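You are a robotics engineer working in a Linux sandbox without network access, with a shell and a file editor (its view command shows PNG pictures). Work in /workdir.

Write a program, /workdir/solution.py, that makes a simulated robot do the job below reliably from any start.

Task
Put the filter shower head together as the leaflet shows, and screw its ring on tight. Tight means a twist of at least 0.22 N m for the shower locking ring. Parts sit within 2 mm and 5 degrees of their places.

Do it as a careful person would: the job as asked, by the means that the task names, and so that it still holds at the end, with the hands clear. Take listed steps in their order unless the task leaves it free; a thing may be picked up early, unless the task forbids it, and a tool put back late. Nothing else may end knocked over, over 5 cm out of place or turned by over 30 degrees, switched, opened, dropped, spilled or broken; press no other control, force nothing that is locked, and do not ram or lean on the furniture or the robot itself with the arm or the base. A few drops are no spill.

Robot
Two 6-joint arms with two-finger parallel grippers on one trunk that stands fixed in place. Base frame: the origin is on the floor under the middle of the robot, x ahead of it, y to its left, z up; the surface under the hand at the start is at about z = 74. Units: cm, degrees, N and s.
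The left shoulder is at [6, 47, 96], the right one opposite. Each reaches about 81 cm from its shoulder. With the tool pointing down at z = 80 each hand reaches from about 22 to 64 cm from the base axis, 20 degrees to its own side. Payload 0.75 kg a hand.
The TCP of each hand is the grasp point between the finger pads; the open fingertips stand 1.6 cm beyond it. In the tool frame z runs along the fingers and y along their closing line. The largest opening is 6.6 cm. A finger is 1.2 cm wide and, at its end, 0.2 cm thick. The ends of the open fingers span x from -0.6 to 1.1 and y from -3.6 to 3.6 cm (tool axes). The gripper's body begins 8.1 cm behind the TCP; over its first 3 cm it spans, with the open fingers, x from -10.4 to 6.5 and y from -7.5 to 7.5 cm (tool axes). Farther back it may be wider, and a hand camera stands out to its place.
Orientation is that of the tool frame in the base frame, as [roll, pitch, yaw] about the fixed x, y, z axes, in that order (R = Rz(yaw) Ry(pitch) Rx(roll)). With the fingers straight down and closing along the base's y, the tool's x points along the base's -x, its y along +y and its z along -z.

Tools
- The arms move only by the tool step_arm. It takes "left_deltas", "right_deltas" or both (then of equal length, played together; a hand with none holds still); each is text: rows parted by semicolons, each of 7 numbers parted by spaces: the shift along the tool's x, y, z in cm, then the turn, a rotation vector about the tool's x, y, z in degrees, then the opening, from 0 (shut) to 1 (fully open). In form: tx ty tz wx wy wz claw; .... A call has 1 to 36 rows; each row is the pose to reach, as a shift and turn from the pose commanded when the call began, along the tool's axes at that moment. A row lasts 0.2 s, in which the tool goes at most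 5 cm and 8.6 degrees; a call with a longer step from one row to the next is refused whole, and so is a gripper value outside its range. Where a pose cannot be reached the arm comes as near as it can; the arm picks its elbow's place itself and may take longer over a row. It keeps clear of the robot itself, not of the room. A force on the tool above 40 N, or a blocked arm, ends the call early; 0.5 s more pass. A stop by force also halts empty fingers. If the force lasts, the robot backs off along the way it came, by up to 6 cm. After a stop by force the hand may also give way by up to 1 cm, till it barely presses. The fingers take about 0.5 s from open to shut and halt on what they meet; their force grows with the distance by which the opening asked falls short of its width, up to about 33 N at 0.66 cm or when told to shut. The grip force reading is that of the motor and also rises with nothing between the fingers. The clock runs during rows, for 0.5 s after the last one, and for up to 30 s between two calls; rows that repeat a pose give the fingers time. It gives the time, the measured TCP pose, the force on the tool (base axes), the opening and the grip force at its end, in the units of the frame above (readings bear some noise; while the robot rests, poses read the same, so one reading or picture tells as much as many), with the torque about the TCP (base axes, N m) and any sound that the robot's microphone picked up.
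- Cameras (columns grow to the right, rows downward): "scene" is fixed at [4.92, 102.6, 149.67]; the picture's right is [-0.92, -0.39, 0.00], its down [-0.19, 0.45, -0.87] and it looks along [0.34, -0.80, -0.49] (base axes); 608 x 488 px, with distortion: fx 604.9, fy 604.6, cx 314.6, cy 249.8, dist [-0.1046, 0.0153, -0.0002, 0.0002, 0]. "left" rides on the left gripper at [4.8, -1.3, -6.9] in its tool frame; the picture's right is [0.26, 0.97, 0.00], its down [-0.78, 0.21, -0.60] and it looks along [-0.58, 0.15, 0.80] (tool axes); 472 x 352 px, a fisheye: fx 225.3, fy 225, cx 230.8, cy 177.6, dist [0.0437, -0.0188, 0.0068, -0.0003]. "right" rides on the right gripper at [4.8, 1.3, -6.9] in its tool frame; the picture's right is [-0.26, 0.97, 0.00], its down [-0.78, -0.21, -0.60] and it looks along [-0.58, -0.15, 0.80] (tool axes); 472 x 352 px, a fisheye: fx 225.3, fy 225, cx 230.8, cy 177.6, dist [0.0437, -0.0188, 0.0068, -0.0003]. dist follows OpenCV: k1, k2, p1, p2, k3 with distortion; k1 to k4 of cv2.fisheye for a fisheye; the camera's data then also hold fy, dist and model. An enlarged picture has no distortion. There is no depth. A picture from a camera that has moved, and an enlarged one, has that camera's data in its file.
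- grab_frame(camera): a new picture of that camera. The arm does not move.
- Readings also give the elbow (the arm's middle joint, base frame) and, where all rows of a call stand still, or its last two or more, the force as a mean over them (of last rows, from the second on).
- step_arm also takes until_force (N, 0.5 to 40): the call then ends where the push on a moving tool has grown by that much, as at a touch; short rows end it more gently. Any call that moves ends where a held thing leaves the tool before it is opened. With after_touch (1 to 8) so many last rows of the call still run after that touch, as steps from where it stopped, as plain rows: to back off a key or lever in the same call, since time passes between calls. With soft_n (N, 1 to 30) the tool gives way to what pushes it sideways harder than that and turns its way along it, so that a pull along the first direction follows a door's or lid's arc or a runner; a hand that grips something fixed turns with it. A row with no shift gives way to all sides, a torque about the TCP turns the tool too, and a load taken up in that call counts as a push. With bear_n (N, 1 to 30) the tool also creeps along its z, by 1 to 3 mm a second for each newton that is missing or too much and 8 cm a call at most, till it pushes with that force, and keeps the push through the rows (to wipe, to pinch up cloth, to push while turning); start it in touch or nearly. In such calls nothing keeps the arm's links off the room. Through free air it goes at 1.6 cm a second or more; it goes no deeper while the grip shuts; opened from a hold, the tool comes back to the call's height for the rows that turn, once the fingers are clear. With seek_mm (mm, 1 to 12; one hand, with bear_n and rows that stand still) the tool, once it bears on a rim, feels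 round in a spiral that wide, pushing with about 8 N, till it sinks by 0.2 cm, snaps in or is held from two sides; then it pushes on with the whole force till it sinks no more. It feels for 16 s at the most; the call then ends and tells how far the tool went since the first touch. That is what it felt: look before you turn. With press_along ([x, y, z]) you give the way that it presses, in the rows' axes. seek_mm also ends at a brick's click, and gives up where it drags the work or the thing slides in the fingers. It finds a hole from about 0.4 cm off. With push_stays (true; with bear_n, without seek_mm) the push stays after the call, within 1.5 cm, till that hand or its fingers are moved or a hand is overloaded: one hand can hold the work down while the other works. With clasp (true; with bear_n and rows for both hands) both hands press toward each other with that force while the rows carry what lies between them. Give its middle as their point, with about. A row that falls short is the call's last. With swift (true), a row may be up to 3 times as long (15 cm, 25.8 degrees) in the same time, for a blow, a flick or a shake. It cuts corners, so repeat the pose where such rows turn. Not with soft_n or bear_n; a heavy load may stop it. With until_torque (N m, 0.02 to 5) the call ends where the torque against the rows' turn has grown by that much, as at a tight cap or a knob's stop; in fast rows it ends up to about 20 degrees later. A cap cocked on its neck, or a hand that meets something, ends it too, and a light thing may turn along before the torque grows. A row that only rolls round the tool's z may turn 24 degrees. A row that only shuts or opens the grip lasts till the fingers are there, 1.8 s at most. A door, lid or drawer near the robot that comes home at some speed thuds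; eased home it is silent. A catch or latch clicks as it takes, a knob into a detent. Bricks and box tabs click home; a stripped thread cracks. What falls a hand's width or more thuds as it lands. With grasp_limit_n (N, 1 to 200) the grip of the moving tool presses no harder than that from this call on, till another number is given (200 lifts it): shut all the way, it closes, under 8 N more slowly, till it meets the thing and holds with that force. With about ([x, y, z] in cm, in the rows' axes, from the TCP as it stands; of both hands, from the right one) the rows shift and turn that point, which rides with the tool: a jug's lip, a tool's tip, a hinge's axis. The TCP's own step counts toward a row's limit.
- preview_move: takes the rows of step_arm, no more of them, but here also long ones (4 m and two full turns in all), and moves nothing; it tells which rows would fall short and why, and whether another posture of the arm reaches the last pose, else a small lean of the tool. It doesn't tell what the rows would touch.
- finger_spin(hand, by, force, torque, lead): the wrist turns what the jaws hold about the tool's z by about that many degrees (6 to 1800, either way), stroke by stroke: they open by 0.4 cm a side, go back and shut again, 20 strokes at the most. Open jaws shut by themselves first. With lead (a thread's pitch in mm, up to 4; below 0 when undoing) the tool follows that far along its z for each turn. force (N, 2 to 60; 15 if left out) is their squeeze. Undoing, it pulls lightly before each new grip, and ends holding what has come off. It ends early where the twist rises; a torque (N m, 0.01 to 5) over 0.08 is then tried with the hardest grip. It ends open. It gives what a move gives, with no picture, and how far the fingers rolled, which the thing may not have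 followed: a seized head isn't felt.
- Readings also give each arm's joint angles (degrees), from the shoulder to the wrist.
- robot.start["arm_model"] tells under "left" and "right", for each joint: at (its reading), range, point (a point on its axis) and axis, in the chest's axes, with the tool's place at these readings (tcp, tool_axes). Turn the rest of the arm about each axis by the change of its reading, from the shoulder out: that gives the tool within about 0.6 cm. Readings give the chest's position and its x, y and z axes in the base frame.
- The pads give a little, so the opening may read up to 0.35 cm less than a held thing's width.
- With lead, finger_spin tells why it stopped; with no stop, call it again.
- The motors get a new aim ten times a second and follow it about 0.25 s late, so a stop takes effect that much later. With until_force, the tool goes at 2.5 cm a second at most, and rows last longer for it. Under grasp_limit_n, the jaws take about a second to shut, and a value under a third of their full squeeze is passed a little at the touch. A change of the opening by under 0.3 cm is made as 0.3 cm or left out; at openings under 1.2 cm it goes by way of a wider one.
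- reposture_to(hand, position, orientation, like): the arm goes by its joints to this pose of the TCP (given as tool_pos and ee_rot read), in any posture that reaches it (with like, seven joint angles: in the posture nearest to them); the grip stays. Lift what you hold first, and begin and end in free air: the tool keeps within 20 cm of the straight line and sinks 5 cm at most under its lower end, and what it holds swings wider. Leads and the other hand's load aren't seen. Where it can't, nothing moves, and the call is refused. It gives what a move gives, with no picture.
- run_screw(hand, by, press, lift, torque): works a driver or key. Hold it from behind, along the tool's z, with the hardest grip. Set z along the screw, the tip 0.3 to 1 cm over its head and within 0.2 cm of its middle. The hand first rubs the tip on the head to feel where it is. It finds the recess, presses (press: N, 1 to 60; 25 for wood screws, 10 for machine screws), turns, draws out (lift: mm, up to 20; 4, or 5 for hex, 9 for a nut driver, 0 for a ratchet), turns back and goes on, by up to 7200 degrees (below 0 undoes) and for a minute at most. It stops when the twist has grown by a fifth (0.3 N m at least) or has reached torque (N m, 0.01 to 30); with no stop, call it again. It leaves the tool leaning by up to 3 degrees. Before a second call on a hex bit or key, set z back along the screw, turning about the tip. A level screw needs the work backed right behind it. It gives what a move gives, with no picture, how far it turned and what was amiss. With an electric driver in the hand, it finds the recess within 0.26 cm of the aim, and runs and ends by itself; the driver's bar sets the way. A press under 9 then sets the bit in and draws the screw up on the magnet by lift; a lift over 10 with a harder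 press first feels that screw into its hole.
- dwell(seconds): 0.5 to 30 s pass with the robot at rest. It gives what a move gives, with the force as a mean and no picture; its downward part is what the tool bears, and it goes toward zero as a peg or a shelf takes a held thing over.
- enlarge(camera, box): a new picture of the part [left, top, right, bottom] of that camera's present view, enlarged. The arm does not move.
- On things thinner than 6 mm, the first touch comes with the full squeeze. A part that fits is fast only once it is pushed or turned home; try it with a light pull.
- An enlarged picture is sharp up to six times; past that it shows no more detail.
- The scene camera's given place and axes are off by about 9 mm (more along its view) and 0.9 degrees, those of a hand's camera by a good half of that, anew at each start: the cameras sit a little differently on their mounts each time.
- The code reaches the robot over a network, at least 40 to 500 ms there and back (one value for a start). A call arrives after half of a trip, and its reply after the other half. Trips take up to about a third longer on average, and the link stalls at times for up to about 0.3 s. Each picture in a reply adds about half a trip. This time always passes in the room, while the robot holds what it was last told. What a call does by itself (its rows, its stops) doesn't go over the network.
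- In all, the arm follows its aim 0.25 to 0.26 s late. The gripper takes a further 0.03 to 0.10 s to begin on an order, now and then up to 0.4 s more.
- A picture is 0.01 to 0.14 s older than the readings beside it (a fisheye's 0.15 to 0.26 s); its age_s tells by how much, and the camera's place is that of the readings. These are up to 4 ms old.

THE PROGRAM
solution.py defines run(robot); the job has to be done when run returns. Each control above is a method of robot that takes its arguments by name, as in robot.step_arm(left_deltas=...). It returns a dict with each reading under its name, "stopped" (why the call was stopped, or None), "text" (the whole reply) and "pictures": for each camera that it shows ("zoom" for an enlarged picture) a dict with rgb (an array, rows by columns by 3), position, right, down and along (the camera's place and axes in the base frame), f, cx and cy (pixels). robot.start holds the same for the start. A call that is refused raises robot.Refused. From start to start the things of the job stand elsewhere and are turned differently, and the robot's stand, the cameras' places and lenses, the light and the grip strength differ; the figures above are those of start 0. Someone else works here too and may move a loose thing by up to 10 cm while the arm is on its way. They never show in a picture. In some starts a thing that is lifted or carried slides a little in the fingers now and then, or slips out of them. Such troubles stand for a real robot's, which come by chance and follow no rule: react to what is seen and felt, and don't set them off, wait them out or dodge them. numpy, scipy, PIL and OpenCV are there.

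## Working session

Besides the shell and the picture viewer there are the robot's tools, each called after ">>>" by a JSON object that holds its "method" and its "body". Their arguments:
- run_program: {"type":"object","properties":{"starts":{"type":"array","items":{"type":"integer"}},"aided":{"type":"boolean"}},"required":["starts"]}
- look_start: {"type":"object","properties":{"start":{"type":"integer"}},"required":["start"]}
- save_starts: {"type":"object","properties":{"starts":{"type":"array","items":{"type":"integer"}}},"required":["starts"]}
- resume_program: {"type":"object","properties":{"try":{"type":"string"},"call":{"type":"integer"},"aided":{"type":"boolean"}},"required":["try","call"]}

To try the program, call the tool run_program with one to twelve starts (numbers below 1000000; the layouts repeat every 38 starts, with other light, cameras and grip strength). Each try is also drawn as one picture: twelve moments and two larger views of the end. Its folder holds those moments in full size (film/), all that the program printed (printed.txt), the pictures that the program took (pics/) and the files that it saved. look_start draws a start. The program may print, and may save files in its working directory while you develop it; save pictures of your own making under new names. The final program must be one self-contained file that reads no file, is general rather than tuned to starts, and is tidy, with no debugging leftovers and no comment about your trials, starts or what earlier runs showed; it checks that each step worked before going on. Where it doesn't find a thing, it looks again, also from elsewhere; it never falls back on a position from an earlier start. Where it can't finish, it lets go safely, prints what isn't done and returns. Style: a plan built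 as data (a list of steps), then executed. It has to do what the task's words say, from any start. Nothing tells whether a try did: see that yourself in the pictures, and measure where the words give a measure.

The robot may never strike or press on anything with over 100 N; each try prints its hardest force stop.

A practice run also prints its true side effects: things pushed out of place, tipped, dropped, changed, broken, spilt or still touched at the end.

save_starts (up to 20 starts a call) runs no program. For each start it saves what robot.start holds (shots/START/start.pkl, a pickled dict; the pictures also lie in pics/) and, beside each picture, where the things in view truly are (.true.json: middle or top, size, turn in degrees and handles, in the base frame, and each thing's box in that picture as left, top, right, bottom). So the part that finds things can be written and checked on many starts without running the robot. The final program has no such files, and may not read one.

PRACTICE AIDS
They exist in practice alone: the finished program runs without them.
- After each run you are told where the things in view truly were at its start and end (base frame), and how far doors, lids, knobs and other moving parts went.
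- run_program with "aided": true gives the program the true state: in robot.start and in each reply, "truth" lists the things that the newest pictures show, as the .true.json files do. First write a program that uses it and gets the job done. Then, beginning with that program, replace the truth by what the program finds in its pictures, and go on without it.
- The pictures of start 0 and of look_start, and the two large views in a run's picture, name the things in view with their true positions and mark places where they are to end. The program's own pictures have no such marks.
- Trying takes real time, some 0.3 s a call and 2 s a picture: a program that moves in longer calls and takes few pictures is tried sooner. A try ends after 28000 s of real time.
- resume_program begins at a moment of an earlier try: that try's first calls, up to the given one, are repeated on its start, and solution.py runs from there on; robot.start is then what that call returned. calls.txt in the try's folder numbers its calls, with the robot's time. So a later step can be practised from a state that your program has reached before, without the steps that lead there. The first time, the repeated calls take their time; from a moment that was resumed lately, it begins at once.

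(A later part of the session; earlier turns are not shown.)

View /workdir/runs/025_start57/film.png

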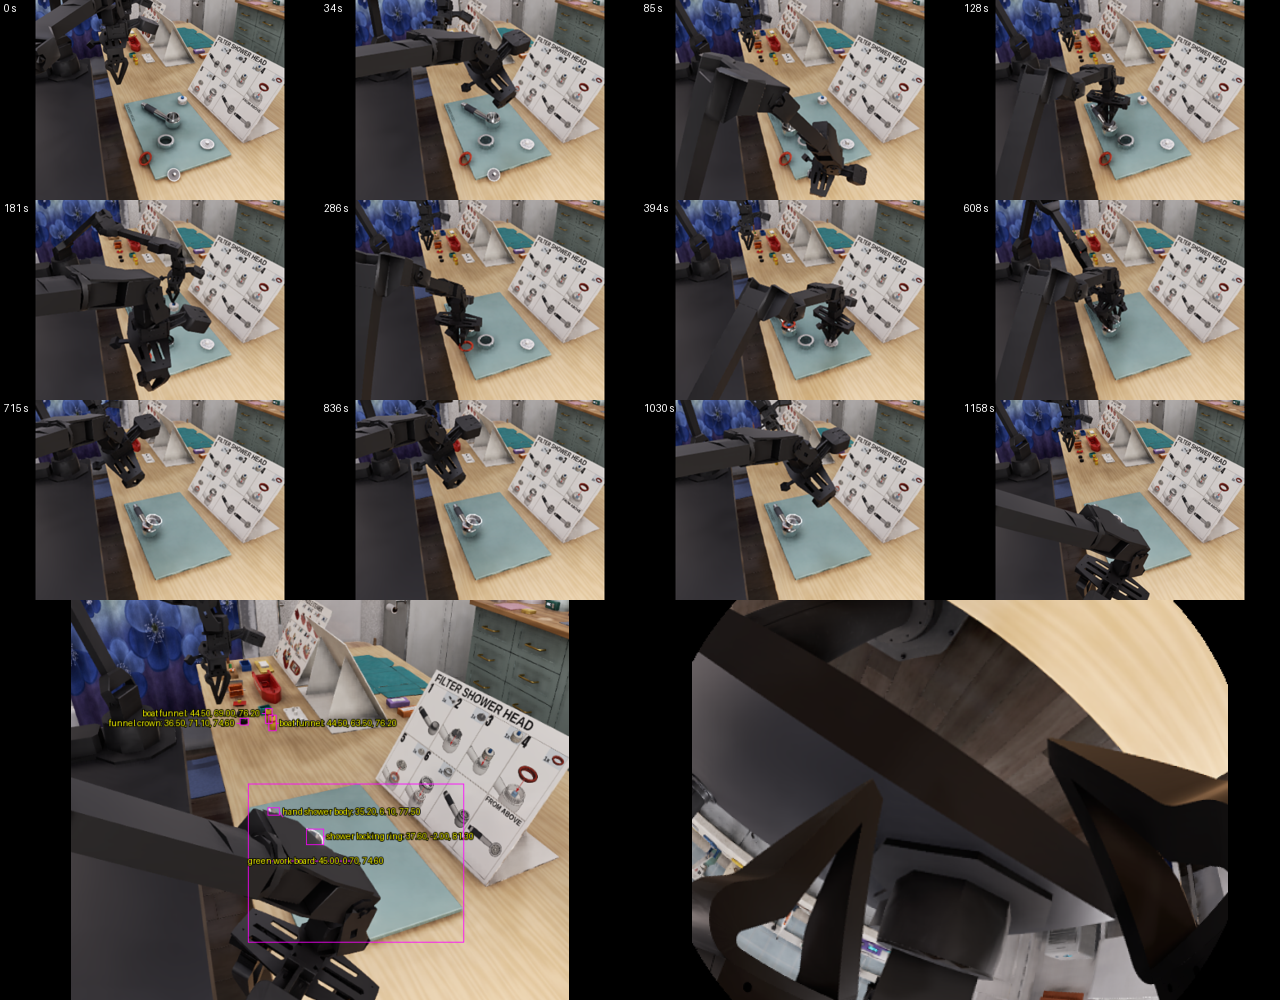

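```bash
cd /workdir && ls && wc -l src/*.py && cat src/a_geom.py src/b_arm.py
```

```text
big.py
data.py
dev.py
ed.py
exp_base.py
fits.pkl
fits2.pkl
kin0.py
lay.py
mk.py
mont.py
o1.txt
o2.txt
pics
rp.py
runs
shots
shw.py
solution.py
src
st.py
start0
t1.py
t10.py
t11.py
t12.py
t13.py
t14.py
t15.py
t16.py
t17.py
t18.py
t19.py
t2.py
t20.py
t21.py
t22.py
t23.py
t24.py
t25.py
t26.py
t27.py
t28.py
t29.py
t3.py
t30.py
t31.py
t32.py
t33.py
t34.py
t35.py
t36.py
t4.py
t5.py
t6.py
t7.py
t8.py
t9.py
tr.sh
views_filter.pkl
views_plate.pkl
views_ring.pkl
views_seal.pkl
views_strainer.pkl
vis0.py
x1.py
x2.py
x3.py
x4.py
x5.py
x6.py
xs1.py
xs2.py
xs3.py
xs4.py
xs5.py
   93 src/a_geom.py
  211 src/b_arm.py
  336 src/c_vision.py
  276 src/d_plan.py
  474 src/e_job.py
  127 src/z_dev.py
 1517 total
"""Put the filter shower head together and screw its locking ring on tight.

Units are cm, degrees, N and s.  A pose is a 4x4 matrix in the base frame.
"""
from contextlib import suppress
from copy import copy
from dataclasses import dataclass
from itertools import product

import cv2
import numpy as np
from scipy.optimize import least_squares
from scipy.spatial.transform import Rotation


class Trouble(Exception):
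    """A step did not work out."""


# ---------------------------------------------------------------- geometry

UP = np.array([0.0, 0.0, 1.0])
norm = np.linalg.norm
inv = np.linalg.inv


def unit(v):
    return v / norm(v, axis=-1, keepdims=True)


def pose(place=(0, 0, 0), axes=np.eye(3)):
    T = np.eye(4)
    T[:3, :3], T[:3, 3] = axes, place
    return T


def shift(x=0.0, y=0.0, z=0.0):
    return pose((x, y, z))


def turn(axis, degrees):
    i, j = {"x": (1, 2), "y": (2, 0), "z": (0, 1)}[axis]
    T = np.eye(4)
    T[i, i] = T[j, j] = np.cos(np.radians(degrees))
    T[j, i] = np.sin(np.radians(degrees))
    T[i, j] = -T[j, i]
    return T


def twist(step):
    """The pose for a shift and a rotation vector."""
    return pose(step[:3], Rotation.from_rotvec(step[3:], degrees=True).as_matrix())


def step_between(A, B):
    """Shift and rotation vector that lead from A to B, in A's axes."""
    D = inv(A) @ B
    return np.r_[D[:3, 3], Rotation.from_matrix(D[:3, :3]).as_rotvec(degrees=True)]


def stood(T, axis=UP):
    """T turned about its origin, the short way, till its z lies along axis."""
    across = np.cross(T[:3, 2], axis)
    spin = across * angle(T[:3, 2], axis) / max(norm(across), 1e-9)
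    return pose(T[:3, 3], Rotation.from_rotvec(spin, degrees=True).as_matrix() @ T[:3, :3])


def angle(a, b):
    return np.degrees(np.arccos(np.clip(unit(a) @ unit(b), -1, 1)))


def apply(T, points):
    return np.asarray(points) @ T[:3, :3].T + T[:3, 3]


def apart(A, B):
    """Level distance between two poses."""
    return norm(A[:2, 3] - B[:2, 3])


def backed(tool, by):
    return tool @ shift(z=-by)


def raised(T, by):
    return shift(z=by) @ T


def cheapest(options):
    """Of tuples that begin with a cost, the one with the least."""
    return min(options, key=lambda option: option[0])


# -------------------------------------------------------------------- arms

SHOULDER = {"left": np.array([6.0, 47.0, 96.0]), "right": np.array([6.0, -47.0, 96.0])}
UPPER_ARM, FOREARM, HAND, ELBOW_SET = 30.594, 30.0, 20.0, 11.31
FULL_OPENING = 6.6
SAG = np.array([0.03, 0.5, 0.0, 0.25, 0.0, -0.18])
PLAY = np.array([0.15, 1.1, 0.38, 0.15, 0.21, 0.18])
FINGERS_DOWN = turn("y", 180)


def forward(side, q):
    """Tool pose for base, shoulder, elbow, forearm roll, wrist pitch and spin."""
    return (shift(*SHOULDER[side]) @ turn("z", q[0]) @ turn("y", q[1] + ELBOW_SET)
            @ shift(z=UPPER_ARM) @ turn("y", q[2] - ELBOW_SET) @ shift(z=FOREARM)
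            @ turn("z", q[3]) @ turn("y", q[4]) @ turn("z", q[5]) @ shift(z=HAND))


def inverse(side, T):
    wrist = T[:3, 3] - HAND * T[:3, 2] - SHOULDER[side]
    span = min(norm(wrist), UPPER_ARM + FOREARM - 1e-3)
    base = np.degrees(np.arctan2(wrist[1], wrist[0]))
    slope = np.degrees(np.arctan2(norm(wrist[:2]), wrist[2]))
    rise, fall = (np.degrees(np.arccos((a * a + span * span - b * b) / (2 * a * span)))
                  for a, b in ((UPPER_ARM, FOREARM), (FOREARM, UPPER_ARM)))
    W = (turn("z", base) @ turn("y", slope + fall)).T[:3, :3] @ T[:3, :3]
    wrist_joints = np.arctan2(W[1, 2], W[0, 2]), np.arccos(W[2, 2]), np.arctan2(W[2, 1], -W[2, 0])
    return np.r_[base, slope - rise - ELBOW_SET, rise + fall + ELBOW_SET, np.degrees(wrist_joints)]


def camera_pose(picture):
    U, _, V = np.linalg.svd(np.array([picture[k] for k in ("right", "down", "along")]).T)
    return pose(picture["position"], U @ V)


class Arm:
    """One arm with its camera; takes and gives poses freed of the readings' errors."""

    def __init__(self, robot, side):
        self.robot, self.side = robot, side
        self.error = np.zeros(6)
        self.sightings = []
        self.play = PLAY.copy()
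        self.claw = 1.0
        self.read(robot.start)
        self.way = np.zeros(6)
        self.command = self.joints - SAG
        self.lens = robot.start["pictures"][side]
        self.mount = inv(self.pose) @ camera_pose(self.lens)

    def read(self, reply):
        axes = Rotation.from_euler("xyz", reply[self.side + "_ee_rot"], degrees=True).as_matrix()
        self.joints = inverse(self.side, pose(reply[self.side + "_tool_pos"], axes))
        self.opening = reply[self.side + "_opening"]
        self.torque = np.array(reply[self.side + "_torque"])

    def lose_command(self):
        self.way = np.zeros(6)
        self.command = self.joints

    @property
    def pose(self):
        return forward(self.side, self.joints + self.error)

    def solve(self, T):
        return inverse(self.side, T) - self.error

    def strain(self, T):
        """Degrees by which a pose lies outside the joints' comfortable ranges."""
        q = self.solve(T)
        low, high = (-90, -40, 36, -80, 12, -165), (90, 68, 150, 80, 122, 165)
        beyond = max(0, norm(T[:3, 3] - HAND * T[:3, 2] - SHOULDER[self.side]) - 60)
        return np.maximum(np.maximum(low - q, q - high), 0).sum() + 10 * beyond

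    def reach(self, points):
        return norm(np.asarray(points)[..., :2] - SHOULDER[self.side][:2], axis=-1)

    def calibrate(self, seen, height, place=(np.nan, np.nan)):
        """Learn the joints' zero errors from a thing that is known to stand level; gives its pose anew."""
        self.sightings.append((self.joints, inv(self.pose) @ seen, np.r_[place, height]))

        def misfit(error):
            out = [error / 2.0]
            for joints, in_tool, known in self.sightings:
                T = forward(self.side, joints + error) @ in_tool
                out += [np.degrees(T[:2, 2]) / 0.6, np.nan_to_num(T[:3, 3] - known) / 0.25]
            return np.concatenate(out)

        self.error = least_squares(misfit, self.error, loss="soft_l1", f_scale=2).x
        return self.pose @ self.sightings[-1][1]

    def path(self, targets, pace):
        """Joint readings along straight lines through the targets."""
        here, out = self.joints, []
        for target in targets:
            there = self.solve(target)
            A, B = forward(self.side, here), forward(self.side, there)
            rows = max(norm(B[:3, 3] - A[:3, 3]) / pace, abs(there[5] - here[5]) / 7.5,
                       norm(step_between(A, B)[3:]) / 7.5, 1)
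            for s in np.linspace(0, 1, int(np.ceil(rows)) + 1)[1:]:
                T = forward(self.side, here + s * (there - here))
                T[:3, 3] = A[:3, 3] + s * (B[:3, 3] - A[:3, 3])
                out.append(inverse(self.side, T))
            here = there
        return out

    def send(self, commands, **options):
        """Play joint commands as rows of step_arm."""
        poses = [forward(self.side, self.command)]
        for q in commands:
            A = poses[-1]
            step = step_between(A, forward(self.side, q))
            parts = int(max(norm(step[:3]) / 4.9, norm(step[3:]) / 8.4)) + 1
            poses += [A @ twist(step * (i + 1) / parts) for i in range(parts)]
        for first in range(0, len(poses) - 1, 36):
            rows = [np.r_[step_between(poses[first], T), self.claw] for T in poses[first + 1:first + 37]]
            text = ";".join(" ".join(f"{value:.3f}" for value in row) for row in rows)
            reply = self.robot.step_arm(**{self.side + "_deltas": text}, **options)
            self.read(reply)
            if reply["stopped"]:
                self.lose_command()
                return reply["stopped"]
        self.command = commands[-1]
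        return None

    def move(self, *targets, pace=3.5, rest=2, opening=None, free=True):
        """Go through the targets, leading each joint by its friction; gives the shortfall."""
        if opening is not None:
            self.claw = opening / FULL_OPENING
        start = last = self.joints
        commands = []
        for q in self.path(targets, pace):
            moving = abs(q - last) > 0.04
            self.way = np.where(moving, np.sign(q - last), self.way)
            last = np.where(moving, q, last)
            commands.append(last - SAG + self.way * self.play)
        stopped = self.send(commands + commands[-1:] * rest)
        if stopped:
            raise Trouble(f"the {self.side} arm was stopped: {stopped}")
        if free:
            if abs(last - start).max() < 3:
                self.play = np.clip(self.play + 0.25 * self.way * (last - self.joints), 0.8 * PLAY, 1.2 * PLAY)
            self.command = self.joints - SAG + self.way * self.play
        return targets[-1][:3, 3] - self.pose[:3, 3]

    def settle(self, target, within, **options):
        """Come to rest at the target; the light wrist joints make up the last sideways error."""
        miss, push = self.move(target, rest=3, **options), 0
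        for _ in range(5):
            wrist = backed(self.pose, HAND)
            rise = -miss @ wrist[:3, 2] / wrist[2, 2]
            if abs(rise) > 0.25 or norm(miss[:2]) > 0.45:
                push -= miss[2]
                if push > 1.5:
                    break
                self.move(target, rest=3)
            elif norm(miss[:2]) > within:
                self.move(stood(wrist, unit(target[:3, 3] + rise * UP - wrist[:3, 3])) @ shift(z=HAND))
            else:
                break
            miss = target[:3, 3] - self.pose[:3, 3]
        return miss

    def roll(self, degrees, rows, **options):
        """Turn the wrist alone; gives why it was stopped, if it was."""
        commands = [self.command + (0, 0, 0, 0, 0, a) for a in np.linspace(0, degrees, rows + 1)[1:]]
        return self.send(commands + commands[-1:], **options)

    def stir(self):
        """Take the fingertips round a small spiral by the wrist alone, keeping any push."""
        pitch = np.radians(self.joints[4])
        phases = np.linspace(0, 4 * np.pi, 17)[1:]
        sways = np.interp(phases, (0, 4 * np.pi), (0.5, 1.2)) * np.exp(1j * phases)
        commands = [self.command + (0, 0, 0, s.real / np.sin(pitch), s.imag, -s.real / np.tan(pitch)) for s in sways]
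        self.send(commands + [self.command] * 2)

    def grip(self, opening, **options):
        self.claw = opening / FULL_OPENING
        self.send([self.command] * 3, **options)
        return self.opening

    def box_around(self, point, radius):
        """The part of the fisheye picture that shows a ball around a point."""
        v = apply(inv(self.pose @ self.mount), point)
        off = np.radians(angle(v, UP))
        bend = 1 + self.lens["dist"] @ off ** np.array([2, 4, 6, 8])
        middle = self.lens["f"] * off * bend * unit(v[:2]) + (self.lens["cx"], self.lens["cy"])
        half = min(self.lens["f"] * radius / norm(v), 150)
        size = np.array(self.lens["rgb"].shape[1::-1])
        middle = np.clip(middle, half, size - half)
        return [int(c) for c in np.r_[middle - half, middle + half]]

    def look(self, box):
        picture = self.robot.enlarge(camera=self.side, box=box)["pictures"]["zoom"]
        return View(picture, self.pose @ self.mount)

    def view(self, point, radius):
        return self.look(self.box_around(point, radius)).mask_fingers(self.pose, self.opening)

    def wide_view(self):
        return self.look([50, 0, 420, 240]).mask_fingers(self.pose, self.opening)

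    def calibrate_camera(self):
        """Learn from the open fingers where the camera sits; tells whether they showed well."""
        view = self.look([110, 50, 350, 230])
        view.camera = self.mount
        tool, score = find_fingers(view, self.opening)
        if score > 0.8:
            self.mount = inv(tool) @ self.mount
        return score > 0.8
```

```bash
cd /workdir && cat src/c_vision.py
```

```text
# ------------------------------------------------------------------ seeing

@dataclass
class Shape:
    """A round thing; z runs along its axis, from its main top face."""
    circles: list           # sharp edges: (radius, z)
    solids: list            # what blocks the view: (inner radius, outer radius, lowest z, highest z)

    @property
    def radius(self):
        return max(solid[1] for solid in self.solids)

    @property
    def foot(self):
        return min(solid[2] for solid in self.solids)

    @property
    def top(self):
        return max(solid[3] for solid in self.solids)


SHAPES = {
    "strainer": Shape([(2.07, -0.04), (2.07, -0.42), (1.8, 0), (0.5, 1.3), (0.38, 1.44)],
                      [(0, 2.07, -0.42, -0.04), (0, 0.5, 0, 1.3), (0, 0.38, 0, 1.44)]),
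    "filter": Shape([(2.1, -0.04), (2.1, -2.18), (0.7, 0.81), (0.615, 0.95), (0.7, 0)],
                    [(0, 2.1, -2.18, -0.04), (0, 0.7, 0, 0.81), (0, 0.615, 0, 0.95), (0, 2, -2.22, -2)]),
    "seal": Shape([(2.53, -0.02), (2.53, -0.21), (1.83, -0.08), (1.855, -0.77)],
                  [(1.83, 2.53, -0.21, -0.08), (1.93, 2.53, -0.1, -0.02), (1.855, 2.14, -0.77, -0.21),
                   (1.95, 2.1, -0.8, 0)]),
    "plate": Shape([(2.555, -0.15), (2.54, -0.29), (0.705, 0.925), (0.547, 1.1), (0.706, 0)],
                   [(0, 2.54, -0.29, -0.15), (0, 2.3, -0.2, 0), (0, 0.705, 0, 0.925), (0, 0.547, 0, 1.1),
                    (0, 1.7, -0.7, -0.2)]),
    "ring": Shape([(2.89, 0), (2.165, 0), (2.12, -0.29), (2.93, -1.91)],
                  [(2.165, 2.89, -0.2, 0), (2.12, 2.89, -0.29, -0.06), (2.6, 2.93, -1.91, -0.3), (2.65, 2.85, -1.96, 0)]),
    "body": Shape([(2.15, -0.1), (2.25, 0), (2.46, 0), (2.55, -0.12), (2.81, -1.2), (2.9, -1.36)],
                  [(2.15, 2.55, -1.2, -0.12), (2.25, 2.46, -0.12, 0), (2.15, 2.89, -4.6, -1.36)]),
}
HANDLE_END, HANDLE_AXIS = 18.0, -2.3
TABLE, BOARD_TOP = 74.0, 75.2
PLATFORM_EDGE, PLATFORM_TOP = 18.3, 83.0
BOARD_HALF = np.array([14.0, 22.0])
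CELL = 0.25
GROUND = np.dstack(np.meshgrid(np.arange(6, 80, CELL), np.arange(-50, 50, CELL), indexing="ij"))


def finger_corners(opening, side, back=-1.0):
    """A finger as a wedge in the tool frame: four corners at its tip, four farther back."""
    tip = np.array([[0.87, 0.0, 1.6], [-0.13, 0.0, 1.6], [0.87, 0.17, 1.6], [-0.13, 0.17, 1.6]])
    flare = np.array([[0.2, 0.12, -1], [-0.33, 0.08, -1], [0.2, 0.44, -1], [-0.33, 0.44, -1]])
    return (np.vstack([tip, tip + flare * (1.6 - back)]) + (0, opening / 2, 0)) * (1, side, 1)


def gradients(image):
    return cv2.Sobel(image, -1, 1, 0, scale=1 / 8), cv2.Sobel(image, -1, 0, 1, scale=1 / 8)


def edge_tensor(image):
    """Per pixel: the edge's direction as a doubled angle (two values), and its energy."""
    gx, gy = gradients(image)
    return np.dstack([(gx * gx - gy * gy).sum(2), 2 * (gx * gy).sum(2), (gx * gx + gy * gy).sum(2)])


def sample(image, pixels):
    grid = pixels.reshape(-1, pixels.shape[-2], 2).astype(np.float32)
    return cv2.remap(image, grid, None, cv2.INTER_LINEAR).reshape(pixels.shape[:-1] + image.shape[2:])


class View:
    """An enlarged picture and the pose of its camera."""

    def __init__(self, picture, camera):
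        self.rgb, self.camera = picture["rgb"], camera
        self.f, self.middle = picture["f"], np.array([picture["cx"], picture["cy"]]) - 0.5
        lab = cv2.cvtColor(self.rgb.astype(np.float32) / 255, cv2.COLOR_RGB2Lab)
        self.lab = cv2.GaussianBlur(lab, (0, 0), 0.8)
        self.tint = self.lab[..., 1:] / (self.lab[..., :1] + 16)
        self.tensor = edge_tensor(self.lab * np.float32([1, 1.5, 1.5]))
        self.free = np.zeros(self.rgb.shape[:2], np.uint8)
        self.free[3:-3, 3:-3] = 1
        self.cover = []

    @property
    def eye(self):
        return self.camera[:3, 3]

    def pixels(self, points):
        v = (points - self.eye) @ self.camera[:3, :3]
        return self.f * v[..., :2] / np.maximum(v[..., 2:], 0.1) + self.middle

    def from_above(self, image, height):
        """A picture's values over GROUND."""
        return sample(image, self.pixels(np.dstack([GROUND, np.full(GROUND.shape[:2], height)])))

    def mask_fingers(self, tool, opening):
        for side in (-1, 1):
            corners = self.pixels(apply(tool, finger_corners(opening, side, -4)))
            hull = cv2.convexHull(np.round(corners).astype(np.int32))
            cv2.fillConvexPoly(self.free, hull, 0)
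            cv2.polylines(self.free, [hull], True, 0, 6)
        return self

    def hidden(self, points, shape, T):
        """Which points the shape at T hides from the camera."""
        local, eye = apply(inv(T), points), apply(inv(T), self.eye)
        slope = (eye - local)[:, :2] / (eye - local)[:, 2:]
        nearest = -(local[:, :2] * slope).sum(1) / (slope * slope).sum(1)
        out = np.zeros(len(points), bool)
        for inner, outer, bottom, top in shape.solids:
            low, high = np.maximum(bottom - local[:, 2], 0), top - local[:, 2]
            least, first, last = (norm(local[:, :2] + slope * rise[:, None], axis=1)
                                  for rise in (np.clip(nearest, low, high), low, high))
            out |= (high > low + 0.004) & (least < outer - 0.004) & (np.maximum(first, last) > inner + 0.004)
        return out

    def outline(self, shape, T, count=72):
        """Points on the edges that the camera can see, and the edges' directions there."""
        points, along = [], []
        for radius, z in shape.circles:
            a = np.linspace(0, 2 * np.pi, count if radius > 1.2 else count // 2, endpoint=False)
            points.append(np.c_[radius * np.cos(a), radius * np.sin(a), 0 * a + z])
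            along.append(np.c_[-np.sin(a), np.cos(a), 0 * a])
        points, along = apply(T, np.vstack(points)), np.vstack(along) @ T[:3, :3].T
        seen = ~np.any([self.hidden(points, *thing) for thing in [(shape, T)] + self.cover], axis=0)
        return points[seen], along[seen]

    def nearest_edges(self, points, along, reach):
        """For each point: its normal in the picture, the way to the best edge, and how good that is."""
        at = self.pixels(points)
        normal = unit(self.pixels(points + 0.01 * along) - at)[:, ::-1] * (1, -1)
        offsets = np.arange(-reach - 1.0, reach + 2.0)
        line = at[:, None] + normal[:, None] * offsets[:, None]
        tensor = sample(self.tensor, line)
        nx, ny = normal.T[:, :, None]
        energy = np.maximum(tensor[..., 0] * (nx * nx - ny * ny) + tensor[..., 1] * 2 * nx * ny, 0)
        before, here, after = (np.sqrt(energy[:, i:len(offsets) - 2 + i]) for i in range(3))
        way = offsets[1:-1] + 0.5 * (before - after) / np.minimum(before - 2 * here + after, -1e-6)
        way = np.clip(way, -2 * reach, 2 * reach)
        worth = energy[:, 1:-1] / (tensor[:, 1:-1, 2] + 4) * np.exp(-2 * (way / reach) ** 2)
        worth *= (here >= before) & (here > after) & (sample(self.free, line)[:, 1:-1] > 0)
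        best = np.arange(len(points)), worth.argmax(1)
        return normal, way[best], worth[best]

    def snap(self, edges, T, reaches, stiffness, firm=0.0):
        """Move T till edges(T) lie on the picture's edges, keeping its axis so firmly; gives it and a score."""
        score, axis = 0.0, T[:3, 2]
        for reach in reaches:
            points, along = edges(T)
            free = sample(self.free, self.pixels(points)[None])[0] > 0 if len(points) else []
            if np.sum(free) < 20:
                return T, 0.0
            points, along = points[free], along[free]
            normal, way, worth = self.nearest_edges(points, along, reach)
            at, lever = self.pixels(points), np.radians(points - T[:3, 3])
            moves = list(np.eye(3)) + [np.cross(axis, lever) for axis in np.eye(3)]
            A = np.array([((self.pixels(points + 1e-3 * m) - at) * normal).sum(1) / 1e-3 for m in moves])
            lean = np.r_[0, 0, 0, np.degrees(np.cross(T[:3, 2], axis))]
            pull = np.repeat([0, firm], 3)
            step = np.linalg.solve((A * worth) @ A.T + np.diag(stiffness + pull), (A * worth) @ way + pull * lean)
            T = pose(T[:3, 3] + step[:3], twist(step)[:3, :3] @ T[:3, :3])
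            score = worth.sum() / max(len(worth), 0.5 * len(free))
        return T, score

    def scan(self, shape, guess, spread, depths, tilts):
        """Poses around the guess, best first, by sliding the outline over the picture's edges."""
        cell, ray, distance = 0.08, unit(guess[:3, 3] - self.eye), norm(guess[:3, 3] - self.eye)
        plane = stood(pose(guess[:3, 3]), -ray)
        half, whole = int(3.4 / cell), int((3.4 + spread) / cell)
        x, y = np.meshgrid(*[np.arange(-whole, whole + 1) * cell] * 2)
        grid = self.pixels(apply(plane, np.dstack([x, y, 0 * x])))
        soft = cv2.GaussianBlur(self.lab, (0, 0), 0.4 * cell * self.f / distance)
        tensor = edge_tensor(sample(soft, grid) * np.float32([1, 1.5, 1.5]))
        field = tensor[..., :2] / (tensor[..., 2:] + 16) * sample(self.free, grid)[..., None]

        def flat(points):
            way = points - self.eye
            return way @ plane[:3, :2] / (way @ ray)[:, None] * distance / cell

        found = []
        leans = [turn("z", a) @ turn("x", t) @ turn("z", -a) for t in tilts for a in range(0, 360, 45)]
        for T in [guess @ lean for lean in leans] or [guess]:
            points, along = self.outline(shape, T, 120)
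            for depth in depths if len(points) else ():
                at = flat(points + depth * ray)
                tx, ty = unit(flat(points + depth * ray + 0.01 * along) - at).T
                column, row = np.clip(np.round(at).astype(int) + half, 0, 2 * half).T
                stencil = np.zeros((2 * half + 1, 2 * half + 1, 2), np.float32)
                np.add.at(stencil, (row, column), np.c_[ty * ty - tx * tx, -2 * tx * ty])
                _, score, _, peak = cv2.minMaxLoc(cv2.matchTemplate(field, stencil, cv2.TM_CCORR))
                spot = apply(plane, np.r_[np.add(peak, half - whole) * cell, 0])
                place = self.eye + (spot - self.eye) * (1 + depth / distance)
                found.append((score / len(points), pose(place, T[:3, :3])))
        return [T for _, T in sorted(found, key=lambda entry: -entry[0])]

    def locate(self, shape, guess, spread, depths, tilts=(), firm=0.0, possible=lambda T: True):
        """The shape's pose near the guess, and the share of its edges that the picture shows."""
        starts = list(filter(possible, self.scan(shape, guess, spread, depths, ())))[:3]
        if tilts:
            starts += list(filter(possible, self.scan(shape, guess, spread, depths, tilts)))[:5]
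        fits = [self.snap(lambda T: self.outline(shape, T), start, (6, 5, 4, 3, 3, 2, 2, 2),
                          np.repeat([5, 0.002], 3), firm) for start in starts]
        return max((fit for fit in fits if possible(fit[0])), default=(guess, 0.0),
                   key=lambda fit: fit[1] - 0.003 * min(angle(fit[0][:3, 2], guess[:3, 2]), 10))

    def colours_fit(self, name, T):
        """Only the seal is red, and only the filter has a blue knob."""
        a = np.linspace(0, 2 * np.pi, 24)
        face, knob = (np.median(sample(self.tint, self.pixels(apply(T, points))[None])[0], axis=0)
                      for points in (np.c_[r * np.cos(a), r * np.sin(a), 0 * a + z] for r, z in ((2, 0), (0.3, 0.96))))
        red, blue = face[0] > 0.3, knob[1] < -0.25
        return red if name == "seal" else not red and blue == (name == "filter")


def finger_edges(opening):
    """Points on the open fingers' silhouettes (tool frame), their directions and each finger's middle."""
    points, along, middles = [], [], []
    for side in (-1, 1):
        corner = finger_corners(opening, side)
        for a, b, count in ((2, 6, 24), (0, 1, 16), (1, 5, 24)):
            points.append(corner[a] + np.linspace(0.1, 0.9, count)[:, None] * (corner[b] - corner[a]))
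            along += [unit(corner[b] - corner[a])] * count
            middles += [corner.mean(0)] * count
    return np.vstack(points), np.array(along), np.array(middles)


def find_fingers(view, opening):
    """The tool's pose in a view whose camera is given in the tool frame, and how well it fits."""
    points, along, middles = finger_edges(opening)
    at = view.pixels(points)
    out = unit(view.pixels(points + 0.01 * along) - at)[:, ::-1] * (1, -1)
    out *= np.sign(((at - view.pixels(middles)) * out).sum(1))[:, None]
    light = np.log(np.maximum(view.lab[..., 0], 0) + 15)
    across = np.arange(-1.5, 1.51, 0.1)
    best, T = -np.inf, np.eye(4)
    for depth in across[::3]:
        shifts = apply(pose(axes=view.camera[:3, :3]), [(x, y, depth) for x in across for y in across])
        at = view.pixels(points + shifts[:, None])
        score = np.minimum(sample(light, at + 4 * out) - sample(light, at - 4 * out), 0.6).mean(1)
        if score.max() > best:
            best, T = score.max(), pose(shifts[score.argmax()])
    for reaches, turning in (((8, 5, 3), 1e5), ((5, 4, 3, 3, 3, 3, 3), 0.05)):
        T, score = view.snap(lambda T: (apply(T, points), along @ T[:3, :3].T), T, reaches, np.repeat([5, turning], 3))
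    return T, score


def handle_edges(T, eye):
    """Points on the silhouette of the body's handle, which lies along -x, and their directions."""
    x = np.linspace(4.5, 15, 40)
    radius = np.interp(x, (4, 7, 9.8, 10, 15), (0.9, 1.05, 1.15, 1.28, 1.3))
    axis = apply(T, np.c_[-x, 0 * x, 0 * x + HANDLE_AXIS])
    aside = radius[:, None] * unit(np.cross(T[:3, 0], axis - eye))
    return np.vstack([axis + aside, axis - aside]), np.tile(T[:3, 0], (2 * len(x), 1))


def find_handle(view, cup):
    """The body's pose with the way that its handle points, and how well that fits."""
    reach = max(2, round(0.4 * view.f / norm(cup[:3, 3] - view.eye)))
    poses = [pose(cup[:3, 3]) @ turn("z", yaw) for yaw in np.arange(0, 360, 0.75)]
    return max(((T, view.nearest_edges(*handle_edges(T, view.eye), reach)[2].mean()) for T in poses),
               key=lambda fit: fit[1])


def ring_gap(view, ring):
    """How far the ring's top seems to stand over the spray plate."""
    view.cover = [(SHAPES["ring"], ring)]
    return max(np.arange(0.2, 1.2, 0.04),
               key=lambda gap: view.nearest_edges(*view.outline(SHAPES["plate"], raised(ring, -gap)), 2)[2].mean())


def inside_board(board, points):
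    """How far inside the board's edge points lie."""
    local = (np.asarray(points)[..., :2] - board[:2, 3]) @ board[:2, :2]
    return (BOARD_HALF - abs(local)).min(-1)


def board_edges(T, eye):
    """Points on the board's silhouette and their directions."""
    points, along = [], []
    for axis, side in product((0, 1), (-1, 1)):
        edge = np.zeros((60, 3))
        side_shows = side * apply(inv(T), eye)[axis] > BOARD_HALF[axis]
        edge[:, axis] = side * (BOARD_HALF[axis] - (0 if side_shows else 0.1))
        edge[:, 1 - axis] = np.linspace(-0.95, 0.95, 60) * BOARD_HALF[1 - axis]
        edge[:, 2] = (TABLE - BOARD_TOP) * side_shows
        points.append(apply(T, edge))
        along += [T[:3, 1 - axis]] * 60
    return np.vstack(points), np.array(along)


def find_board(view):
    """The pose of the green board's top, and how well it fits."""
    seen = view.from_above(view.free, BOARD_TOP) > 0
    redness = view.tint[..., 0]
    level = np.percentile(view.from_above(redness, BOARD_TOP)[seen], 8)
    green = np.clip((level + 0.17 - redness) / 0.17, 0, 1) * (view.lab[..., 0] > 15)
    field = np.clip(view.from_above(green, BOARD_TOP) - 0.65, -0.2, 0.2) * seen
    patch = GROUND[:160, :220] - GROUND[80, 110]
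    fits = []
    for yaw in range(-15, 16, 3):
        stencil = np.where(inside_board(turn("z", yaw), patch) > 0, 1, 0).astype(np.float32)
        _, score, _, (column, row) = cv2.minMaxLoc(cv2.matchTemplate(field, stencil, cv2.TM_CCORR))
        fits.append((-score, shift(*GROUND[row + 80, column + 110], BOARD_TOP) @ turn("z", yaw)))
    sketch = copy(view)
    sketch.tensor = edge_tensor(np.dstack([16 * green] * 3))
    return sketch.snap(lambda T: board_edges(T, view.eye), cheapest(fits)[1], (16, 12, 9, 6, 4, 3, 3, 2),
                       np.full(6, 0.2))


def find_spots(view, board, count=12):
    """Places where something round differs in colour from the board and the table, clearest first."""
    tint, seen = view.from_above(view.tint, BOARD_TOP), view.from_above(view.free, BOARD_TOP) > 0
    inside = inside_board(board, GROUND)
    ahead = abs((GROUND - board[:2, 3]) @ board[:2, 0])
    on, off = seen & (inside > 2), seen & (inside < -2) & (ahead < BOARD_HALF[0])
    if not (on.any() and off.any()):
        return []
    green, wood = np.median(tint[on], axis=0), np.median(tint[off], axis=0)
    share = np.clip((tint - green) @ (wood - green) / norm(wood - green) ** 2, inside < -1.8, inside < 1.0)
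    odd = np.minimum(norm(tint - green - share[..., None] * (wood - green), axis=2), 0.12) * seen

    x, y = np.meshgrid(*[np.arange(-5.5, 5.6, CELL)] * 2)
    radius, bearing = np.hypot(x, y), np.degrees(np.arctan2(y, x))

    def sectors(inner, outer):
        kernels = [(radius > inner) & (radius < outer) & ((bearing - start) % 360 < 45) for start in range(0, 360, 45)]
        return np.sort([cv2.filter2D(odd, -1, np.float32(kernel / kernel.sum())) for kernel in kernels], axis=0)

    score = sectors(1.2, 2.8)[:4].mean(0) - sectors(3.8, 5.5)[2:6].mean(0)
    score *= np.where(ahead < BOARD_HALF[0] + 3.5, 1, 0.4) * (inside > -16) * seen
    score[GROUND[..., 0] < PLATFORM_EDGE - 1] = 0
    spots = []
    while len(spots) < count and score.max() > 0.02:
        spots.append(np.r_[GROUND[np.unravel_index(score.argmax(), score.shape)], BOARD_TOP])
        score[norm(GROUND - spots[-1][:2], axis=2) < 3.8] = 0
    return spots
```

```bash
cd /workdir && cat src/d_plan.py
```

```text
# ---------------------------------------------------------------- planning

LEAFLET_LEAN = np.radians(28)
UPRIGHT_REACH = 56.5
IMPOSSIBLE = 100


@dataclass
class Handling:
    """How a thing is gripped and where it goes; heights are those of its main top face over the rim."""
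    tip: tuple              # where the fingertips go, in the thing's frame
    width: float
    approach: float         # opening on the way to it
    squeeze: float
    tilt: float = 0         # how far the hand may lean from its axis when it is put in
    release: float = 0      # height at which it is let go
    seat: float = 0         # height at which it ends
    pad: float = 0.3        # where on the pads it lies, along the tool's x
    wall: float = 0         # radius of its wall, if it is pinched by that


HANDLING = {
    "strainer": Handling((0, 0, 0.3), 1.0, 2.6, 20, 12, -1.7, -3.58),
    "filter": Handling((0, 0, 0.2), 1.4, 3.0, 20, 32, -1.1, -1.27),
    "seal": Handling((0, 0, -0.5), 0.75, 2.2, 12, 22, 1.1, 0.3, wall=2.1),
    "plate": Handling((0, 0, 0.25), 1.4, 3.0, 20, 32, 1.3, 0.6),
    "ring": Handling((0, 0, -1.3), 5.9, 6.6, 22, 32, 1.5, 1.55, pad=0.15),
    "body": Handling((-5.5, 0, HANDLE_AXIS - 1.5), 2.3, 5.2, 33),
    "handle": Handling((-14.0, 0, HANDLE_AXIS - 1.5), 2.6, 5.6, 33),
}


def hand_balls(tool, opening):
    """The hand as balls: middles in the base frame and radii; the first two are the fingertips."""
    fingers = [(x, side * (opening / 2 + out), z, r)
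               for x, out, z, r in ((0.35, -0.1, 1.1, 0.5), (0.3, -0.1, 0.2, 0.9), (0.2, 0.1, -1.2, 1.3),
                                    (0.1, 0.4, -3.2, 1.8), (0, 0.3, -5.8, 2.1)) for side in (-1, 1)]
    rail = [(0, y, -10.4, 2.3) for y in (-5.4, -2.7, 0, 2.7, 5.4)]
    rest = [(5, 0, -8.3, 2.4), (-4.5, 0, -11, 2.6), (-8, 0, -10.8, 2.7), (0, 0, -15, 3.6), (0, 0, -20, 3.8)]
    balls = np.array(fingers + rail + rest)
    return apply(tool, balls[:, :3]), balls[:, 3]


def posts(name, T):
    """A thing as upright cylinders: x, y, radius, top."""
    shape = SHAPES[name]
    out = [(*T[:2, 3], shape.radius, T[2, 3] + shape.top + shape.radius * norm(T[:2, 2]) / 2)]
    if name == "body":
        out += [(*(T[:2, 3] - x * T[:2, 0]), 1.4, T[2, 3] + HANDLE_AXIS + 1.3)
                for x in np.linspace(3.5, HANDLE_END - 1, 10)]
    return np.array(out)


def room_between(ones, others):
    return (norm(ones[:, None, :2] - others[:, :2], axis=2) - ones[:, None, 2] - others[:, 2]).min()


def gap_beyond(sideways, upward):
    """Distance from a solid that ends at a side and at a top."""
    return np.hypot(np.maximum(sideways, 0), np.maximum(upward, 0)) + np.minimum(np.maximum(sideways, upward), 0)


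def excess(value):
    return max(value, 0.0)


def grip_pose(name, T, spin, tilt):
    how = HANDLING[name]
    tip = shift(*how.tip) @ shift(z=0.5 * abs(np.sin(np.radians(tilt))))
    return T @ tip @ turn("z", spin) @ shift(y=how.wall) @ turn("y", -tilt) @ FINGERS_DOWN @ shift(-how.pad, 0, -1.6)


class World:
    """Where things are believed to be, and the choice of grips and places."""

    def __init__(self, left, right):
        self.left, self.right = left, right
        self.board = None
        self.things = {}
        self.seated = {}
        self.kept_free = None
        self.missed_grips = []

    def shape(self, name):
        """A thing's shape; the body's includes what is in it."""
        layers = [(SHAPES[name], 0)] + [(SHAPES[part], up) for part, up in self.seated.items() if name == "body"]
        return Shape([(radius, z + up) for shape, up in layers for radius, z in shape.circles],
                     [(*solid[:2], solid[2] + up, solid[3] + up) for shape, up in layers for solid in shape.solids])

    def ground(self, point):
        return np.interp(inside_board(self.board, point), (-2.5, 0.5), (TABLE, BOARD_TOP))

    def resting(self, name, place):
        return shift(*place[:2], self.ground(place) - SHAPES[name].foot)

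    def can_lie(self, name, T):
        """Whether a thing can rest at a pose, neither sunk into anything nor in the air."""
        if name != "body" and self.in_cup(T):
            return HANDLING[name].seat - 0.9 < T[2, 3] - self.things["body"][2, 3] < 4.5
        return -1.2 < T[2, 3] - self.resting(name, T[:3, 3])[2, 3] < 2.2

    def obstacles(self, *but):
        return np.vstack([posts(name, T) for name, T in self.things.items() if name not in but] + [np.zeros(4)])

    def board_grid(self, step):
        x, y = (np.arange(3 - half, half - 2.9, step) for half in BOARD_HALF)
        return apply(self.board, [(a, b, 0) for a in x for b in y])

    # -- how good a pose of the hand is

    def crowding(self, tool, opening, obstacles):
        """A penalty for a hand that comes near anything."""
        middle, radius = hand_balls(tool, opening)
        z = middle[:, 2]
        sideways = norm(middle[:, None, :2] - obstacles[:, :2], axis=2) - obstacles[:, 2]
        things = gap_beyond(sideways, z[:, None] - obstacles[:, 3]).min(1) - radius
        ground = z - np.where(inside_board(self.board, middle) > 0, BOARD_TOP, TABLE) - radius
        ground[:4] += (1.2, 1.2, 0.8, 0.8)
        beyond = (middle[:, :2] - self.board[:2, 3]) @ self.board[:2, 0] - BOARD_HALF[0]
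        leaflet = (z - TABLE) * np.sin(LEAFLET_LEAN) - (beyond - 1.5) * np.cos(LEAFLET_LEAN) - radius
        platform = gap_beyond(middle[:, 0] - PLATFORM_EDGE, z - PLATFORM_TOP) - radius
        gaps = things, ground, leaflet + 0.3 * np.maximum(1 - leaflet, 0), 0.6 * platform
        return 10 * sum(excess(1.2 - gap.min()) ** 2 for gap in gaps)

    def effort(self, arm, tool, opening, obstacles):
        """How awkward it is for the arm to come to this pose along the tool's axis."""
        strain = arm.strain(tool) or arm.strain(backed(tool, 8))
        if strain > 0:
            return IMPOSSIBLE + strain
        spin = arm.solve(tool)[5]
        misses = sum(side == arm.side and norm(step_between(tool, T) / (2, 2, 2, 15, 15, 40)) < 1
                     for side, T in self.missed_grips)
        return 3 * misses + abs(spin) / 80 + abs(spin - arm.joints[5]) / 240 + sum(
            self.crowding(backed(tool, by), width, obstacles) / 2 for by, width in ((0, opening), (3.5, FULL_OPENING)))

    def viewpoint(self, arm, point, distance):
        """A pose near the arm's present one from which its camera looks steeply down on a point."""
        outward = np.degrees(np.arctan2(*(point - SHOULDER[arm.side])[1::-1]))
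        obstacles, options = self.obstacles(), []
        for tilt, spin in product((0, 12, 24, 36), range(0, 360, 15)):
            tool = backed(pose(point) @ turn("z", outward) @ turn("y", -tilt) @ turn("z", spin) @ FINGERS_DOWN, distance)
            slant = angle((tool @ arm.mount)[:3, 3] - point, UP)
            cost = IMPOSSIBLE * arm.strain(tool) + self.crowding(tool, FULL_OPENING, obstacles)
            options.append((cost + excess(slant - 22) / 5 + tilt / 30 + norm(arm.solve(tool) - arm.joints) / 100, tool))
        return cheapest(options)[1]

    # -- the parts

    def set_down(self, arm, name, in_hand, place, obstacles):
        """The cheapest way to bring a held part to a place: its cost and its pose there."""
        options = [place @ turn("z", spin) for spin in range(0, 360, 15)]
        return cheapest((self.effort(arm, T @ inv(in_hand), HANDLING[name].approach, obstacles), T) for T in options)

    def put_in(self, arm, name, in_hand, slack=0):
        """Like set_down, for the part's place in the body."""
        how = HANDLING[name]
        place = raised(self.things["body"], how.release)
        cost, T = self.set_down(arm, name, in_hand, place, self.obstacles(name, "body"))
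        return cost + IMPOSSIBLE * (angle(in_hand[:3, 2], -UP) > how.tilt + slack), T

    def free_places(self, name):
        """Free places on the board from which the right hand can take a part and put it in."""
        obstacles, options, places = self.obstacles(name), [], []
        if self.kept_free is not None:
            obstacles = np.vstack([obstacles, posts("body", self.kept_free)])
        for point in self.board_grid(1.5):
            T = self.resting(name, point)
            room, stretch = room_between(posts(name, T), obstacles), self.right.reach(point) - UPRIGHT_REACH
            if room > 1.8 and stretch < HANDLING[name].tilt / 5:
                edge = excess(5.5 - inside_board(self.board, point))
                options.append((excess(3.5 - room) + edge + excess(stretch) / 3 + self.left.reach(point) / 8, T))
        for _, T in sorted(options, key=lambda option: option[0]):
            if all(apart(T, other) > 4 for other in places):
                places.append(T)
        return places[:8]

    def put_aside(self, arm, name, in_hand, places):
        """Like set_down, for the best of some places."""
        obstacles = self.obstacles(name)
        ways = [self.set_down(arm, name, in_hand, place, obstacles) for place in places]
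        return cheapest([(cost + rank / 4, T) for rank, (cost, T) in enumerate(ways)] + [(2 * IMPOSSIBLE, None)])

    def choose_grip(self, arms, name):
        """The cost, arm, spin and tilt with which to take a part."""
        T = self.things[name]
        obstacles = self.obstacles(name, "body") if self.in_cup(T) else self.obstacles(name)
        places, options = self.free_places(name), []
        for arm, tilt in product(arms, (0, 10, 20, 30, 37, -10, -20)):
            cost, spin = cheapest((self.effort(arm, grip_pose(name, T, spin, tilt), HANDLING[name].approach, obstacles),
                                   spin) for spin in range(0, 360, 15))
            if cost < IMPOSSIBLE:
                in_hand = inv(grip_pose(name, np.eye(4), 0, tilt))
                onward = self.put_in(arm, name, in_hand)[0] if self.kept_free is None else IMPOSSIBLE
                cost += onward if onward < 10 else 10 + self.put_aside(arm, name, in_hand, places)[0]
            options.append((cost + abs(tilt) / 8, arm, spin, tilt))
        return cheapest(options)

    # -- the body

    def choose_hold(self, body):
        """The left hand's grip on the handle, clear of the right hand as that turns over the cup."""
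        ring = raised(body, HANDLING["ring"].seat - 0.8)
        turning = [hand_balls(grip_pose("ring", ring, spin, 0), FULL_OPENING) for spin in range(0, 360, 20)]
        others, sizes = (np.concatenate(column) for column in zip(*turning))
        options = []
        for spin, tilt in product((0, 180), range(-30, 31, 10)):
            tool = grip_pose("handle", body, spin, tilt)
            middle, radius = hand_balls(tool, HANDLING["handle"].width)
            gap = (norm(middle[:, None] - others, axis=2) - sizes - radius[:, None]).min()
            cost = self.effort(self.left, tool, HANDLING["handle"].approach, np.zeros((1, 4)))
            options.append((cost + excess(3.2 - gap) ** 2 + abs(tilt) / 30, self.left, spin, tilt))
        return cheapest(options)

    def lie(self, body, slack=0):
        """How badly the body would lie at a pose for being filled."""
        cup, grip = body[:3, 3], apply(body, HANDLING["handle"].tip)
        stretch = self.right.reach(cup) - UPRIGHT_REACH
        cup_inside, grip_inside = inside_board(self.board, [cup, grip])
        if max(stretch, 3.6 - cup_inside, -grip_inside) > slack:
            return IMPOSSIBLE
        return (excess(stretch + 2) + excess(self.left.reach(cup) - 57) / 3 + excess(self.left.reach(grip) - 52) / 2
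                + excess(5.5 - cup_inside) ** 2 / 2 + excess(2.5 - grip_inside))

    def body_lies_well(self):
        """Whether the body may stay where it is; one that is being filled is judged more mildly."""
        body = self.things["body"]
        slack, cost = (2, 16) if self.seated else (0.8, 8)
        return self.lie(body, slack) < IMPOSSIBLE and self.choose_hold(body)[0] < cost

    def in_cup(self, T):
        return "body" in self.things and apart(T, self.things["body"]) < 2.5

    def is_home(self, name):
        """Whether a part is seated: sunk into the bore, or level on top of it."""
        how, T, cup = HANDLING[name], self.things[name], self.things["body"]
        height = T[2, 3] - cup[2, 3]
        if how.seat < 0:
            return apart(T, cup) < 1.5 and height < how.release + 0.6
        return apart(T, cup) < 1.2 and height < how.seat + 0.7 and angle(T[:3, 2], UP) < 3.5

    def rooms(self, body):
        """How far each loose part is from the body at a pose."""
        outline = posts("body", body)
        return {name: room_between(outline, posts(name, T)) for name, T in self.things.items() if not self.in_cup(T)}

    def in_the_way(self, body):
        return [name for name, room in self.rooms(body).items() if room < 1.4]

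    def choose_carry(self, arms, target):
        """The grip with which to carry the body to a pose."""
        obstacles = self.obstacles("body", *self.in_the_way(target))
        return cheapest((sum(self.effort(arm, grip_pose("body", T, spin, tilt), HANDLING["body"].approach, obstacles)
                             for T in (self.things["body"], target)) + abs(tilt) / 20, arm, spin, tilt)
                        for arm, spin, tilt in product(arms, (0, 180), range(-30, 31, 10)))

    def choose_lie(self):
        """The cost and pose of the best place for the body."""
        body, options = self.things["body"], []
        points = self.board_grid(1.0)
        for point, yaw in product(points[self.right.reach(points) < UPRIGHT_REACH], range(-180, 1, 10)):
            T = self.resting("body", point) @ turn("z", yaw)
            cost = self.lie(T) + apart(T, body) / 20 + angle(T[:3, 0], body[:3, 0]) / 90
            if cost < IMPOSSIBLE:
                options.append((cost + sum(4 if room < 1.4 else excess(3 - room) ** 2
                                           for room in self.rooms(T).values()), T))
        best, tried = (IMPOSSIBLE, body), []
        for cost, T in sorted(options, key=lambda option: option[0]):
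            if cost > best[0] - 1 or len(tried) > 60:
                break
            if all(apart(T, other) > 2.5 or angle(T[:3, 0], other[:3, 0]) > 15 for other in tried):
                tried.append(T)
                cost += self.choose_hold(T)[0] + self.choose_carry((self.left, self.right), T)[0]
                best = cheapest([best, (cost, T)])
        return best
```

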